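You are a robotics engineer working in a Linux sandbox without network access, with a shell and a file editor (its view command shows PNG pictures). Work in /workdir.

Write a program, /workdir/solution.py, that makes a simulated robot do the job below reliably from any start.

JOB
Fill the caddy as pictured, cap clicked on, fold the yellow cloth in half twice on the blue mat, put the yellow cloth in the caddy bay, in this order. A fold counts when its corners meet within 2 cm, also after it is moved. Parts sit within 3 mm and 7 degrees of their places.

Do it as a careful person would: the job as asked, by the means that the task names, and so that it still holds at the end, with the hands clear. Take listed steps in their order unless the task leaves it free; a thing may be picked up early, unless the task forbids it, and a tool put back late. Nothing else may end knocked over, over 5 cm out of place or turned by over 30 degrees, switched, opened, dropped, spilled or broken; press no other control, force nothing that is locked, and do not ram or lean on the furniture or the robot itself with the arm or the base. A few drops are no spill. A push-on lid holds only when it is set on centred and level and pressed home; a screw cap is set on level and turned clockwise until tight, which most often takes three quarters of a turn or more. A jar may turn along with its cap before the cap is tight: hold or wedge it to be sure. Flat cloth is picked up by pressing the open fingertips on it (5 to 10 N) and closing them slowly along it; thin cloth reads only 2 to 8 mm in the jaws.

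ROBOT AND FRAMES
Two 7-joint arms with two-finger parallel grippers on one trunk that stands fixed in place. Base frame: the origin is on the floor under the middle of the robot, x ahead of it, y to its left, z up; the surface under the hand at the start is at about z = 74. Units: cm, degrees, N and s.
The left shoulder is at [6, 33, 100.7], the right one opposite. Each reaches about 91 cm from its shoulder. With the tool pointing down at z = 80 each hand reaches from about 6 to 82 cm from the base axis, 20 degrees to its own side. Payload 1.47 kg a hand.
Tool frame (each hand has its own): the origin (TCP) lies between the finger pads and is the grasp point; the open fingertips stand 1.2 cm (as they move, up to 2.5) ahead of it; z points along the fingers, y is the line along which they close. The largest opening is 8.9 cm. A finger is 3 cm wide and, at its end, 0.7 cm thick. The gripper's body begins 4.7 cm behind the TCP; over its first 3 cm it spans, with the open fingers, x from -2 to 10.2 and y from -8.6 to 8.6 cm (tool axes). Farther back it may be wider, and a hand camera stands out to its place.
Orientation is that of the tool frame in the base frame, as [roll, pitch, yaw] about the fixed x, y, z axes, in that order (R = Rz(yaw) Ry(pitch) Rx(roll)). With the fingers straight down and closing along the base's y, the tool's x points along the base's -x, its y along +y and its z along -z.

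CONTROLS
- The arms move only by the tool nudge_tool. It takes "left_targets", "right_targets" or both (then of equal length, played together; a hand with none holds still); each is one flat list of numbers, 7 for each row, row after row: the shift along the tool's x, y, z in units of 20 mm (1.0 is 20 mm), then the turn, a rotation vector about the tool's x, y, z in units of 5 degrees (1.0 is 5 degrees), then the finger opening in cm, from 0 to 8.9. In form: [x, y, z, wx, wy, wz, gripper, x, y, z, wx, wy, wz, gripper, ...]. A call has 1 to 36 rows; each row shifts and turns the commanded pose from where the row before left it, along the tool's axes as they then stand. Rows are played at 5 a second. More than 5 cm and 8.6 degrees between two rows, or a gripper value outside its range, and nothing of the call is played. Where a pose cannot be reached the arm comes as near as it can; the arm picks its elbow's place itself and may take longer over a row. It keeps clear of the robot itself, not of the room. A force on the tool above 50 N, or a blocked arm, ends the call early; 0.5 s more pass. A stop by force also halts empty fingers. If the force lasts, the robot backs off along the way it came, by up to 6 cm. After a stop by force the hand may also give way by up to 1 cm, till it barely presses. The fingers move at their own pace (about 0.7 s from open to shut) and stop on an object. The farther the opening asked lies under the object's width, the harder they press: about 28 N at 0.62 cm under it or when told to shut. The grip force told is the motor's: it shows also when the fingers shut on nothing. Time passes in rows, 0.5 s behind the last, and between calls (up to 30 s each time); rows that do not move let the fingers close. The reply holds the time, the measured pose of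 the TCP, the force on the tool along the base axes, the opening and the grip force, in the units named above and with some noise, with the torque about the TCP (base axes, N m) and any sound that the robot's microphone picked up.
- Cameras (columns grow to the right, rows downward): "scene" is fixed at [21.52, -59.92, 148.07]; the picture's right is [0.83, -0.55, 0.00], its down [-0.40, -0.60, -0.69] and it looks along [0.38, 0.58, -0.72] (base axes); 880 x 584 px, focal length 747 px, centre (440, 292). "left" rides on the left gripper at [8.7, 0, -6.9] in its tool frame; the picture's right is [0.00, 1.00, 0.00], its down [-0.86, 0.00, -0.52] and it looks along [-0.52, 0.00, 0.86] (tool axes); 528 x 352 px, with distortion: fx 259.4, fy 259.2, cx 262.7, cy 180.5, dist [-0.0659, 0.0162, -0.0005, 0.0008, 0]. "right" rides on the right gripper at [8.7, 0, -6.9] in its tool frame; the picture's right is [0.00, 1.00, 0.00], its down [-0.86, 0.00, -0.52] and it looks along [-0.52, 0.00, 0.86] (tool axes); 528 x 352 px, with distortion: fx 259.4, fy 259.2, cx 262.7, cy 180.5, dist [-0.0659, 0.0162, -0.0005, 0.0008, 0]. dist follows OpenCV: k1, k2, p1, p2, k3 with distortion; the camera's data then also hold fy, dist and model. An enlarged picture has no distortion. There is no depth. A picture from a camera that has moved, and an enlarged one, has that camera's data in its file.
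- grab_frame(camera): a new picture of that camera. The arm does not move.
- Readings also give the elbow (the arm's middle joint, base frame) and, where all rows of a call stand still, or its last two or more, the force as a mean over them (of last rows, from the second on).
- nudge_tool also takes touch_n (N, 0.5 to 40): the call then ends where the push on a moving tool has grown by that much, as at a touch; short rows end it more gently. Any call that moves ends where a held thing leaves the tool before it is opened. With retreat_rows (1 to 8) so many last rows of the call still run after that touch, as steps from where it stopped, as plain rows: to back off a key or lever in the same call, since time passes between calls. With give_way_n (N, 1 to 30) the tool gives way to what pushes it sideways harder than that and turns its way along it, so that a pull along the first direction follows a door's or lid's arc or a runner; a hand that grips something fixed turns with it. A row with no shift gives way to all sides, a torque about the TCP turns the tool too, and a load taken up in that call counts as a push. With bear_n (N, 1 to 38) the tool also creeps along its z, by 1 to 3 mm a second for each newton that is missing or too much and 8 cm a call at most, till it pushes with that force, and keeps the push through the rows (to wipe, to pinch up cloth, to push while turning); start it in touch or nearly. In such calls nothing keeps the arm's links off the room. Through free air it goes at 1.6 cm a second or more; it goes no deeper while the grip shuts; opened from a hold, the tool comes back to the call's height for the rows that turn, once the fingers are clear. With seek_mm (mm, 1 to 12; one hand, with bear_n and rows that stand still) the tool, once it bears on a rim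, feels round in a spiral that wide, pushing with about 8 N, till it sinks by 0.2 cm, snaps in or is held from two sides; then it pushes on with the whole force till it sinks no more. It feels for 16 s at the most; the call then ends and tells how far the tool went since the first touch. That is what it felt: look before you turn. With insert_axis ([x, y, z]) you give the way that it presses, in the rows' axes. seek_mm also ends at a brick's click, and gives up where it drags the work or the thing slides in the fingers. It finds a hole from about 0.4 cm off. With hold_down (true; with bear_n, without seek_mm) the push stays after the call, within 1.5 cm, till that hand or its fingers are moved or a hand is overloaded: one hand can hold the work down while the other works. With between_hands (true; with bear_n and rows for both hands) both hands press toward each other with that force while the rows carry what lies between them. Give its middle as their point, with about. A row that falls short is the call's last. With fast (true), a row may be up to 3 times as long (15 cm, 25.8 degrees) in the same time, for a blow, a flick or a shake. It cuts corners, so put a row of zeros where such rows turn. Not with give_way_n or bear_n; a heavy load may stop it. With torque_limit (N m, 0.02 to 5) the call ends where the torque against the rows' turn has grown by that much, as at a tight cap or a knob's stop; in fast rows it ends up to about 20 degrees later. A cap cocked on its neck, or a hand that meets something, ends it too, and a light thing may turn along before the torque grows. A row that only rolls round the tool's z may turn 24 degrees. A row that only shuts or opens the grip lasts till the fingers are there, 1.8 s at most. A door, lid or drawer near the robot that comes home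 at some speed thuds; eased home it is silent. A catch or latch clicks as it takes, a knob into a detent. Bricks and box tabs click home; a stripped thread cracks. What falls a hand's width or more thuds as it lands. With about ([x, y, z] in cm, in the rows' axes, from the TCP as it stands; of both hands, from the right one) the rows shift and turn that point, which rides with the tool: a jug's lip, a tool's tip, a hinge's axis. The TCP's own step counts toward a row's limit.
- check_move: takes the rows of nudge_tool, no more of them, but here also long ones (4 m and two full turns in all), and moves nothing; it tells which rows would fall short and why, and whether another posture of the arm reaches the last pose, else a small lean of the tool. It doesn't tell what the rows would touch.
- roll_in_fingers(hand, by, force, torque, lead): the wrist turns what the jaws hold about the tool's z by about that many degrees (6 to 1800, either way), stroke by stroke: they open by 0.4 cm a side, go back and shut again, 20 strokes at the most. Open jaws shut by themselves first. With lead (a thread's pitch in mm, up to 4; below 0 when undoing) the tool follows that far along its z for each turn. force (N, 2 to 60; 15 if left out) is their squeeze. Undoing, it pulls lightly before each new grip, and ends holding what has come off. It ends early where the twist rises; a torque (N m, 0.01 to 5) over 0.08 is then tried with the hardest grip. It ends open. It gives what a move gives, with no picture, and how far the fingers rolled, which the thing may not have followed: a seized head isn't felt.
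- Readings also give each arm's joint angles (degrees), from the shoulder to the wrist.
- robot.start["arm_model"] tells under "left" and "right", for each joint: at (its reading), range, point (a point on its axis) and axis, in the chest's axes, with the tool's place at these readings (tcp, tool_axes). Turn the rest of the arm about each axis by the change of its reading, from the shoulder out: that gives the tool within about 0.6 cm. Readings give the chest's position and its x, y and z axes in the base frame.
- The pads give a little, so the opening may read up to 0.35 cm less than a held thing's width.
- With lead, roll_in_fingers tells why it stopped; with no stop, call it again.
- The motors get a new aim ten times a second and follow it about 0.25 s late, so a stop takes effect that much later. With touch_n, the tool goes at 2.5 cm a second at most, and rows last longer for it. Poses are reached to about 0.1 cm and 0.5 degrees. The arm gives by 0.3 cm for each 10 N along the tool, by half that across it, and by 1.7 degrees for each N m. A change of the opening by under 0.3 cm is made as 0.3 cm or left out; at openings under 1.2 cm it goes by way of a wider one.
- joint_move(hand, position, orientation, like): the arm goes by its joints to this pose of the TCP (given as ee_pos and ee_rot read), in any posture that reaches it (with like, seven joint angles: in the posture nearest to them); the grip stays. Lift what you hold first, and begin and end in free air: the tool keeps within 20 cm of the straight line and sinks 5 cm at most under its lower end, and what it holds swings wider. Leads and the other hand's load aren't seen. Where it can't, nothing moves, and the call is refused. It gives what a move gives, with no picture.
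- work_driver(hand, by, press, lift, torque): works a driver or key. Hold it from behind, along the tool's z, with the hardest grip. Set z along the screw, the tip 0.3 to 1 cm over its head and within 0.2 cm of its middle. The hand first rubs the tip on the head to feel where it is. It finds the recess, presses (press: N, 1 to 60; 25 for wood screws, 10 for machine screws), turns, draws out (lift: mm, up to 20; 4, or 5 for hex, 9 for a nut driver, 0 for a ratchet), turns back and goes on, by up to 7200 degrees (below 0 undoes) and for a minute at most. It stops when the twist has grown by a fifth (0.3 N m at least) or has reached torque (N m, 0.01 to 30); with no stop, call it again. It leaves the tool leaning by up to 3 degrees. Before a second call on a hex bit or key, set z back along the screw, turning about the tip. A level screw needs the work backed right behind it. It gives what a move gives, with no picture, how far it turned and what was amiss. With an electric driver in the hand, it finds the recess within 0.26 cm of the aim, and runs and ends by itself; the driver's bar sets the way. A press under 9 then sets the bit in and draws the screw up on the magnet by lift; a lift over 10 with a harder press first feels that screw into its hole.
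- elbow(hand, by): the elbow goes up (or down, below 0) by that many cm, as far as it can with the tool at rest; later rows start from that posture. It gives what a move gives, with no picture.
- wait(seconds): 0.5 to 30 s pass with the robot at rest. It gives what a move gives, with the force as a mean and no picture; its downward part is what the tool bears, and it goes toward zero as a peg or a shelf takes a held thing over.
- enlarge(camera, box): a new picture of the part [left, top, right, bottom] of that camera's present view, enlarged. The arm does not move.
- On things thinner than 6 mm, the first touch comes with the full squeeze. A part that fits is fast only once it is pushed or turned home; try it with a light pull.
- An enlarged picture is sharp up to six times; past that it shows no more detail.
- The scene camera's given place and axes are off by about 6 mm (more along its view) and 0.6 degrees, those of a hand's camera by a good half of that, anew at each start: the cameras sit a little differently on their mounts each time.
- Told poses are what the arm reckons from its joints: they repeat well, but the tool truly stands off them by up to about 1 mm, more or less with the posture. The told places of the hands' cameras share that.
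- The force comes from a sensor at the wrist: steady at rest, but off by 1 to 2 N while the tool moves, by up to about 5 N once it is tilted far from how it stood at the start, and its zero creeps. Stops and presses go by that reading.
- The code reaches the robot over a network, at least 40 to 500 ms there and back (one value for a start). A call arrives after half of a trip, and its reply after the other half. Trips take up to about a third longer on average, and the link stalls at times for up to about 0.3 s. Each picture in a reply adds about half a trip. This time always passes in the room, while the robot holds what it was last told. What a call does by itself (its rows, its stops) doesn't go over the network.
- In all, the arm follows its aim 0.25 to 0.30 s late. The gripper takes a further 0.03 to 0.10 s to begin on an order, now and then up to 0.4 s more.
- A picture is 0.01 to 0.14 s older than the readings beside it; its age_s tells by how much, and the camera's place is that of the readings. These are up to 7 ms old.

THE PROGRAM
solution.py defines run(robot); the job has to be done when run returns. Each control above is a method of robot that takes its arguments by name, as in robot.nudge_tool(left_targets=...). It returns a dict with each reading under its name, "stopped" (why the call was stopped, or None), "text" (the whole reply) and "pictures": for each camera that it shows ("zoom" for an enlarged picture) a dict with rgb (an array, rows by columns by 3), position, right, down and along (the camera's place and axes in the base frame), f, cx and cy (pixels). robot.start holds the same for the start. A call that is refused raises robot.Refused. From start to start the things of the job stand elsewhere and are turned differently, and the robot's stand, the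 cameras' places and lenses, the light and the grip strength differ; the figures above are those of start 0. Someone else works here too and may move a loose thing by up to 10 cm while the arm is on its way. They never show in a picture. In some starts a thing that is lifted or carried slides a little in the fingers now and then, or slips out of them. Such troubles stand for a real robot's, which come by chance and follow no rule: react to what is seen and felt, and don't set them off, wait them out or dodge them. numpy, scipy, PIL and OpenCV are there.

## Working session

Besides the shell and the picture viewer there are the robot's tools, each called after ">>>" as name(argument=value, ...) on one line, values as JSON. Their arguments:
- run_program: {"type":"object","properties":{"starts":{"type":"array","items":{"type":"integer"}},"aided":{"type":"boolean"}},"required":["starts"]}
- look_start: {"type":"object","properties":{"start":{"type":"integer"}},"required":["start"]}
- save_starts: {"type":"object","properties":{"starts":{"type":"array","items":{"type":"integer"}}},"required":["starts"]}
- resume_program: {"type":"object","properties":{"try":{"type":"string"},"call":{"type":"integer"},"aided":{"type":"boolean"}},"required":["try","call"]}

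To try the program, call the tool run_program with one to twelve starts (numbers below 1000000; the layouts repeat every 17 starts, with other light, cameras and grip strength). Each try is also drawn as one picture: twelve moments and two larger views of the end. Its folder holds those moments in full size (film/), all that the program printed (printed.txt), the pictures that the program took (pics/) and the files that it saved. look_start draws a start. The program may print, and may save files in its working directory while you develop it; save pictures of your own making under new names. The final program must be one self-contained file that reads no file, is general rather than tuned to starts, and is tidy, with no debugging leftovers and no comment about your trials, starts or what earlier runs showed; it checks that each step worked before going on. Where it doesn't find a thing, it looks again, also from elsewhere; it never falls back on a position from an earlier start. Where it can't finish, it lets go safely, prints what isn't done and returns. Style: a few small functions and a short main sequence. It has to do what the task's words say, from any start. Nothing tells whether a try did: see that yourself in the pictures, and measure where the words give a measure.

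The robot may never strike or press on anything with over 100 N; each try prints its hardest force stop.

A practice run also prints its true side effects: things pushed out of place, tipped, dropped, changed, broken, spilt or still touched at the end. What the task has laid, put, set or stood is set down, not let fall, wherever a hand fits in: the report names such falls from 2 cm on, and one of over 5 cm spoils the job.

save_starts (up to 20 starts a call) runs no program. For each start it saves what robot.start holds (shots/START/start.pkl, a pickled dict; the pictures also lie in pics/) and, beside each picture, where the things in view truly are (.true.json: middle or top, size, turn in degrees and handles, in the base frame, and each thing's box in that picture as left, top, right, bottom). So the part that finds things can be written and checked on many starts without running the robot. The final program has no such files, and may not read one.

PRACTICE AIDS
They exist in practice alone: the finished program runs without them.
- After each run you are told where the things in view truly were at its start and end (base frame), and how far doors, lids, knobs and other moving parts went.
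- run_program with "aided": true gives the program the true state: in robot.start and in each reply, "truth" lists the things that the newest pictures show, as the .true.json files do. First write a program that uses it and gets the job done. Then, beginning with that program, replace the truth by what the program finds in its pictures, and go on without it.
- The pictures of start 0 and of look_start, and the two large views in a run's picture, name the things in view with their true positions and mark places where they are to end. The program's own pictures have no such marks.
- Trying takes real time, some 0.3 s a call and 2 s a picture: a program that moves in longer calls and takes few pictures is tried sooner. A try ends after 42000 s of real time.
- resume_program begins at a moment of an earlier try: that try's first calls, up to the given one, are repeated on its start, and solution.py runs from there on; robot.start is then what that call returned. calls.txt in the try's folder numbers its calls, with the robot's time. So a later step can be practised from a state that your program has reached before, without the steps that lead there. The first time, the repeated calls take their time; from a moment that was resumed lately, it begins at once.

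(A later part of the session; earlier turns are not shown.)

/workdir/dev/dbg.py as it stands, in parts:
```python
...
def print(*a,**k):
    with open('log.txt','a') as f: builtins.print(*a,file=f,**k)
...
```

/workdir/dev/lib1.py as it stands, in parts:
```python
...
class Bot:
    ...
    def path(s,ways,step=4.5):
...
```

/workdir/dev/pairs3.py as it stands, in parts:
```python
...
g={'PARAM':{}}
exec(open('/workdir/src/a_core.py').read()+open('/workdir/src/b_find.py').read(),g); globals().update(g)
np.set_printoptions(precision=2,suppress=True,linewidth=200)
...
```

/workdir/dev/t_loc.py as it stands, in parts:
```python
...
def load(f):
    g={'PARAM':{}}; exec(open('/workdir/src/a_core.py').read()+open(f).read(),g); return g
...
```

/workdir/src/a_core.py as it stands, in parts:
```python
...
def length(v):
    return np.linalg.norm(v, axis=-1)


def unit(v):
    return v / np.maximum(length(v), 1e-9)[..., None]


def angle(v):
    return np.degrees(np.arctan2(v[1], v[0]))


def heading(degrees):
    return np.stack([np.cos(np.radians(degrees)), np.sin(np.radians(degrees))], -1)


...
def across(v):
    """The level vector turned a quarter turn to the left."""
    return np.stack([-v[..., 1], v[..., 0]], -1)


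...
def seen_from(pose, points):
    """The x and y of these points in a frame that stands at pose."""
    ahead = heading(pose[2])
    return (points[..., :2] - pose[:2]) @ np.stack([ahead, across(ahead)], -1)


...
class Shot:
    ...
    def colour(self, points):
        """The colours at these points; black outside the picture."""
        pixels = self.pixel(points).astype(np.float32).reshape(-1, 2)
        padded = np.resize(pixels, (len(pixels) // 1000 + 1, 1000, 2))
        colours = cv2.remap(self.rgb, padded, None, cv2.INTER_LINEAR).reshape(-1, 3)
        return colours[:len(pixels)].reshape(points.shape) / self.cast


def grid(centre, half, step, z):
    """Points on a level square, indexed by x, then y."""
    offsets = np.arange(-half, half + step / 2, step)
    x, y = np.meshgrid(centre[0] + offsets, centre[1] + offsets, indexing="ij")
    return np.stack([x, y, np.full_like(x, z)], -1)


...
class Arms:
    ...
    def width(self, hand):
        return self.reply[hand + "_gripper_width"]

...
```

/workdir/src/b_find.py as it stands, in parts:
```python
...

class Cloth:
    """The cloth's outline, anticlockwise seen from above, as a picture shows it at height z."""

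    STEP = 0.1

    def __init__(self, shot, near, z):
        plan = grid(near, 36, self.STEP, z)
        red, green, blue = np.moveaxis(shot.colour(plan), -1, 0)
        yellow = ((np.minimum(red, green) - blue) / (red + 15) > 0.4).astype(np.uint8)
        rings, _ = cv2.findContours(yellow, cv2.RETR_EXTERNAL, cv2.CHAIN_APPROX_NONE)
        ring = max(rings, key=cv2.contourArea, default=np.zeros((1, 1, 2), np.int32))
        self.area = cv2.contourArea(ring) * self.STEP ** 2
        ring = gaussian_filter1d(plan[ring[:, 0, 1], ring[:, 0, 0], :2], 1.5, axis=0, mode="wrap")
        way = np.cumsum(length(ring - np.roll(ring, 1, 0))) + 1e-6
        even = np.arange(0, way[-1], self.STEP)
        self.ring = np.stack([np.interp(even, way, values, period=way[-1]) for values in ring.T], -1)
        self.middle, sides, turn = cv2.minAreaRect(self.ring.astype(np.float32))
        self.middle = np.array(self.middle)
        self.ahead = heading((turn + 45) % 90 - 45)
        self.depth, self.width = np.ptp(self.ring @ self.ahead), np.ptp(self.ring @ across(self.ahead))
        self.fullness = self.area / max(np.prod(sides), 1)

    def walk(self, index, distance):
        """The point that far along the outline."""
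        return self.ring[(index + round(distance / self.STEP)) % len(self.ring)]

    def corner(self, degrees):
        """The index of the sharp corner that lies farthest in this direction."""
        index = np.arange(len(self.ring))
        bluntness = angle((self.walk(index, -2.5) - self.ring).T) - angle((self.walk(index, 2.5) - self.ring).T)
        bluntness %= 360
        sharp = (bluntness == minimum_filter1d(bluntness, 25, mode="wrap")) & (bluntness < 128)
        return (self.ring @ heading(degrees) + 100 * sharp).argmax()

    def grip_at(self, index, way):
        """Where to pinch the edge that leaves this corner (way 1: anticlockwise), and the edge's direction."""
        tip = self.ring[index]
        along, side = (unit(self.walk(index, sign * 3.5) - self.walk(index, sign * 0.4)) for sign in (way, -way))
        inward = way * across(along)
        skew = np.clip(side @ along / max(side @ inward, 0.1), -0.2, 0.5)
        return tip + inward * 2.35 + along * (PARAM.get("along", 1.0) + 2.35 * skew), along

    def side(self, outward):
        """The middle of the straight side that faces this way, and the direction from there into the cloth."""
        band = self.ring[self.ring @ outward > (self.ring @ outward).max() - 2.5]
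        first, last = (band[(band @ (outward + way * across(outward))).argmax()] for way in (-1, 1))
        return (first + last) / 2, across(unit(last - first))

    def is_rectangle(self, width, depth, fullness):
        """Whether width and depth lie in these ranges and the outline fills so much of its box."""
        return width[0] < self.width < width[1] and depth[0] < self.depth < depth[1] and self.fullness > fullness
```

View /workdir/tmp/m.png

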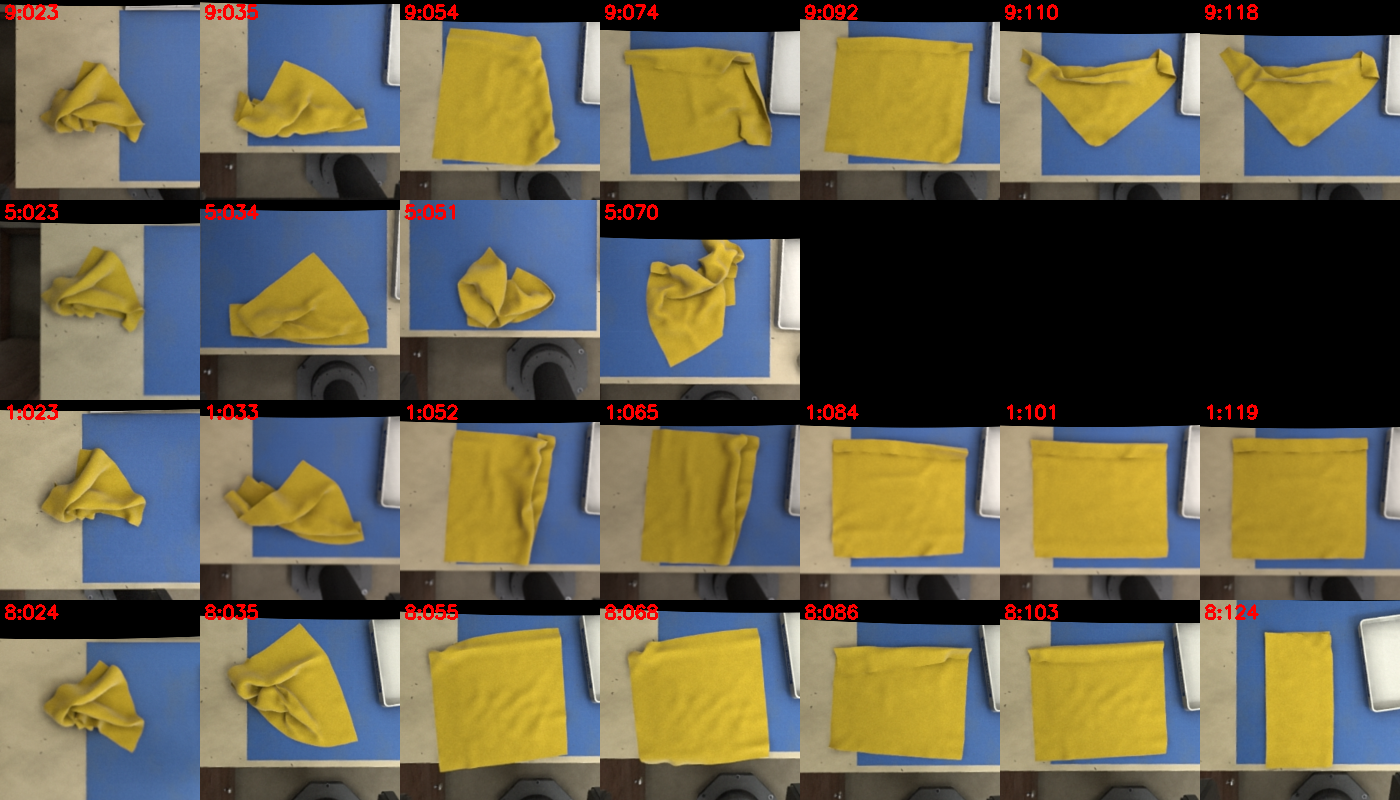

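```bash
cd /workdir; cp src/d_cloth.py dev/old_d_cloth4.txt; python3 - <<'E'
import re
s=open('src/b_find.py').read()
i=s.index('class Cloth:')
s=s[:i]+'''class Cloth:
    """The cloth's outline, anticlockwise seen from above, as a picture shows it at height z."""

    STEP = 0.1

    def __init__(self, shot, near, z):
        plan = grid(near, 36, self.STEP, z)
        red, green, blue = np.moveaxis(shot.colour(plan), -1, 0)
        yellow = ((np.minimum(red, green) - blue) / (red + 15) > 0.4).astype(np.uint8)
        rings, _ = cv2.findContours(yellow, cv2.RETR_EXTERNAL, cv2.CHAIN_APPROX_NONE)
        ring = max(rings, key=cv2.contourArea, default=np.zeros((1, 1, 2), np.int32))
        self.area = cv2.contourArea(ring) * self.STEP ** 2
        ring = gaussian_filter1d(plan[ring[:, 0, 1], ring[:, 0, 0], :2], 1.5, axis=0, mode="wrap")
        way = np.cumsum(length(ring - np.roll(ring, 1, 0))) + 1e-6
        even = np.arange(0, way[-1], self.STEP)
        self.ring = np.stack([np.interp(even, way, values, period=way[-1]) for values in ring.T], -1)
        self._measure()

    def _measure(self):
        """The box around the outline, and its corners with their angles."""
        middle, sides, turn = cv2.minAreaRect(self.ring.astype(np.float32))
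        self.middle, self.turn = np.array(middle), (turn + 45) % 90 - 45
        self.depth, self.width = np.ptp(seen_from(np.r_[middle, self.turn], self.ring), axis=0)
        self.fullness = self.area / max(np.prod(sides), 1)
        index = np.arange(len(self.ring))
        self.angles = (angle((self.walk(index, -2.5) - self.ring).T) - angle((self.walk(index, 2.5) - self.ring).T)) % 360
        self.corners = np.flatnonzero(self.angles == minimum_filter1d(self.angles, 25, mode="wrap"))

    def walk(self, index, distance):
        """The point that far along the outline."""
        return self.ring[(index + round(distance / self.STEP)) % len(self.ring)]

    def corner(self, degrees):
        """The index of the sharp corner that lies farthest in this direction."""
        return max(self.corners, key=lambda index: self.ring[index] @ heading(degrees) + 100 * (self.angles[index] < 128))

    def grip_at(self, index, way):
        """Where to pinch the edge that leaves this corner (way 1: anticlockwise), and the edge's direction."""
        tip = self.ring[index]
        along, side = (unit(self.walk(index, sign * 3.5) - self.walk(index, sign * 0.4)) for sign in (way, -way))
        inward = way * across(along)
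        skew = np.clip(side @ along / max(side @ inward, 0.1), -0.2, 0.5)
        return tip + inward * 2.35 + along * (1 + 2.35 * skew), along

    def is_rectangle(self, width, depth, fullness):
        """Whether width and depth lie in these ranges and the outline fills so much of its box."""
        return width[0] < self.width < width[1] and depth[0] < self.depth < depth[1] and self.fullness > fullness
'''
open('src/b_find.py','w').write(s)
E
cat > dev/t_flat.py <<'E'
import sys,pickle; sys.path.insert(0,'/workdir/dev')
from vis import *
g={'PARAM':{}}
exec(open('/workdir/src/a_core.py').read()+open('/workdir/src/b_find.py').read(),g); globals().update(g)
np.set_printoptions(precision=2,suppress=True,linewidth=200)
D=pickle.load(open('/workdir/tmp/data2.pkl','rb')); print(len(D),D[5].keys())
for d in D:
    c=Cloth.__new__(Cloth); c.__dict__=dict(d['cloth']); c._measure()
    if np.linalg.norm(c.middle-d['mid'])>1 or not c.is_rectangle((28.3,30.8),(24,30.8),0.945): continue
    pose=np.r_[c.middle,c.turn]; out=[]
    for way in (-1,1):
        i=c.corner(c.turn-way*135); out+=[length(seen_from(pose,c.ring[i])-np.array([-c.depth,-way*c.width])/2),c.angles[i],length(d['c'][:,:2]-c.ring[i]).min()]
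    print('w %.1f d %.1f f %.3f'%(c.width,c.depth,c.fullness),np.array(out), 'BAD' if max(out[2],out[5])>0.8 else '')
E
python3 dev/t_flat.py | sort -k6 | awk 'NR%1==0' | head -100
```

```text
279 dict_keys(['f', 'n', 'mid', 'c', 'k', 'run', 'cloth'])
w 29.8 d 25.6 f 0.947 [  1.01 103.18   0.91   0.55 104.77   1.12] BAD
w 29.9 d 25.1 f 0.947 [ 0.51 95.87  0.53  1.18 96.92  0.42] 
w 29.5 d 26.2 f 0.948 [  0.15  91.01   0.98   1.88 100.89   1.17] BAD
w 29.6 d 26.1 f 0.948 [  0.17  92.98   1.01   2.06 103.08   1.1 ] BAD
w 29.6 d 26.9 f 0.948 [ 0.2  94.2   0.84 26.75 78.01  1.88] BAD
w 29.6 d 24.1 f 0.949 [  1.13 103.57   0.48   0.69 100.97   0.67] 
w 30.1 d 25.7 f 0.950 [  0.49 101.74   0.76   1.17  91.05   0.96] BAD
w 29.6 d 25.3 f 0.950 [  0.53 102.23   0.57   0.98  97.82   0.48] 
w 29.0 d 25.9 f 0.951 [  0.55 107.54   0.62   1.22 100.2    0.22] 
w 29.5 d 26.4 f 0.952 [  0.3   94.74   0.64   1.54 105.92   0.54] 
w 29.9 d 26.5 f 0.955 [  0.29  89.48   0.38   1.53 104.86   0.74] 
w 29.8 d 26.5 f 0.956 [  0.87 100.53   0.9    0.61 103.39   0.94] BAD
w 29.7 d 24.7 f 0.956 [  1.13 105.46   0.6    0.35  98.41   0.44] 
w 29.8 d 25.5 f 0.957 [  0.42  99.79   0.29   1.27 105.11   0.65] 
w 29.9 d 26.3 f 0.958 [  1.11 100.38   0.43   0.28  95.17   0.61] 
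w 30.1 d 26.3 f 0.960 [  1.21 100.98   0.39   0.3   93.28   0.46] 
w 29.5 d 26.3 f 0.962 [ 0.99 95.88  0.26  0.74 95.75  0.62] 
w 30.1 d 26.3 f 0.963 [  0.97 101.4    0.38   0.26  94.2    0.58] 
w 29.7 d 25.2 f 0.963 [  1.01 105.36   0.52   0.7   99.21   0.47] 
w 30.0 d 24.9 f 0.963 [  1.02  99.26   0.39   0.52 102.83   0.42] 
w 30.0 d 26.4 f 0.963 [ 0.93 99.99  0.51  0.33 96.19  0.62] 
w 29.6 d 24.8 f 0.964 [  0.31  98.48   0.31   1.28 106.09   0.73] 
w 30.0 d 26.3 f 0.964 [  1.21 103.02   0.48   0.32  95.3    0.39] 
w 30.0 d 26.5 f 0.965 [  1.02  97.63   0.79   0.57 100.96   0.93] BAD
w 29.7 d 26.5 f 0.965 [ 0.83 96.06  0.66  0.55 98.8   0.58] 
w 29.6 d 26.1 f 0.965 [ 0.96 94.05  0.84  0.55 98.6   0.91] BAD
w 29.8 d 26.6 f 0.966 [  0.3   95.02   0.41   1.06 102.94   0.57] 
w 29.6 d 26.2 f 0.966 [  0.58  92.31   0.11   0.5  100.39   0.67] 
w 29.8 d 25.4 f 0.966 [  0.73 100.31   0.2    0.7  102.14   0.73] 
w 29.5 d 26.4 f 0.966 [  1.06 109.22   0.4    0.36  98.11   0.22] 
w 30.0 d 26.5 f 0.966 [  1.1  103.43   0.43   0.56  98.2    0.56] 
w 30.0 d 24.8 f 0.966 [ 0.25 88.49  0.15  1.43 92.02  0.61] 
w 30.0 d 24.7 f 0.966 [ 1.32 94.61  0.5   0.37 96.75  0.73] 
w 29.7 d 24.8 f 0.967 [  0.45  98.85   0.65   1.18 103.74   0.45] 
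w 29.8 d 26.4 f 0.967 [  1.06 101.11   0.49   0.3   97.63   0.66] 
w 29.9 d 26.4 f 0.968 [  0.39 101.31   0.41   0.96 101.07   0.54] 
w 29.8 d 25.2 f 0.968 [  0.44  95.76   0.78   1.3  108.85   0.69] 
w 29.8 d 26.2 f 0.968 [  0.94 100.6    0.44   0.3   92.16   0.53] 
w 29.8 d 25.2 f 0.968 [  1.12 100.16   0.28   0.35  99.07   0.43] 
w 29.8 d 26.8 f 0.968 [ 1.   99.35  0.68  0.69 97.91  0.68] 
w 29.6 d 26.2 f 0.969 [  1.08 107.91   0.93   0.46  96.69   1.18] BAD
w 29.6 d 26.2 f 0.969 [ 0.81 96.38  0.12  0.29 94.17  0.64] 
w 29.6 d 26.1 f 0.969 [ 1.19 95.99  0.5   0.33 88.83  0.78] 
w 29.4 d 26.1 f 0.970 [  0.53  92.24   0.2    0.56 100.82   0.71] 
w 29.4 d 26.3 f 0.970 [  0.81  98.52   0.61   0.81 101.38   0.62] 
w 30.1 d 26.5 f 0.970 [  0.91 103.05   0.5    0.4   99.07   0.31] 
w 29.9 d 26.6 f 0.970 [ 0.68 98.77  0.53  0.33 96.99  0.76] 
w 29.5 d 26.3 f 0.971 [  0.39 100.27   0.88   1.05 105.13   1.14] BAD
w 29.7 d 26.9 f 0.971 [  0.61 100.88   0.46   0.63  93.74   0.51] 
w 29.9 d 26.5 f 0.971 [  0.84 101.39   0.41   0.39  96.46   0.41] 
w 29.5 d 26.2 f 0.971 [  1.05 102.3    0.84   0.29  93.74   1.03] BAD
w 29.7 d 26.5 f 0.971 [ 0.83 92.49  0.41  0.31 98.07  0.48] 
w 29.3 d 24.9 f 0.972 [  0.42  95.41   0.98   0.95 103.83   0.81] BAD
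w 29.2 d 26.5 f 0.972 [  0.78 104.63   0.87   0.4  101.     1.19] BAD
w 29.5 d 26.6 f 0.972 [ 0.82 96.98  0.61  0.27 98.58  0.51] 
w 29.6 d 26.2 f 0.973 [  0.36  96.06   0.6    1.04 105.83   0.41] 
w 29.6 d 24.7 f 0.973 [  0.4   96.53   0.38   1.   104.11   0.47] 
w 29.6 d 26.2 f 0.973 [  0.71 103.08   0.34   0.48 100.28   0.4 ] 
w 29.6 d 26.9 f 0.973 [  0.86 100.26   0.4    0.53  99.09   0.68] 
w 29.4 d 25.0 f 0.973 [ 0.37 98.76  0.73  0.71 95.25  0.69] 
w 29.7 d 26.7 f 0.973 [ 0.58 97.96  0.32  0.28 93.96  0.59] 
w 29.3 d 26.2 f 0.974 [  0.97 103.07   0.58   0.37  98.48   0.37] 
w 29.5 d 26.4 f 0.974 [ 0.69 98.41  0.72  0.31 95.68  0.46] 
w 29.7 d 26.7 f 0.975 [  0.77 101.49   0.56   0.39 100.42   0.68] 
w 29.9 d 26.6 f 0.976 [  0.84 105.38   0.72   0.45 100.91   0.95] BAD
w 29.3 d 26.2 f 0.977 [  1.   107.74   0.89   0.3   96.44   0.72] BAD
w 29.7 d 26.3 f 0.978 [ 0.86 98.75  0.63  0.27 96.68  0.44] 
w 29.3 d 26.3 f 0.980 [ 1.18 93.58  0.65  0.37 94.43  0.46] 
```

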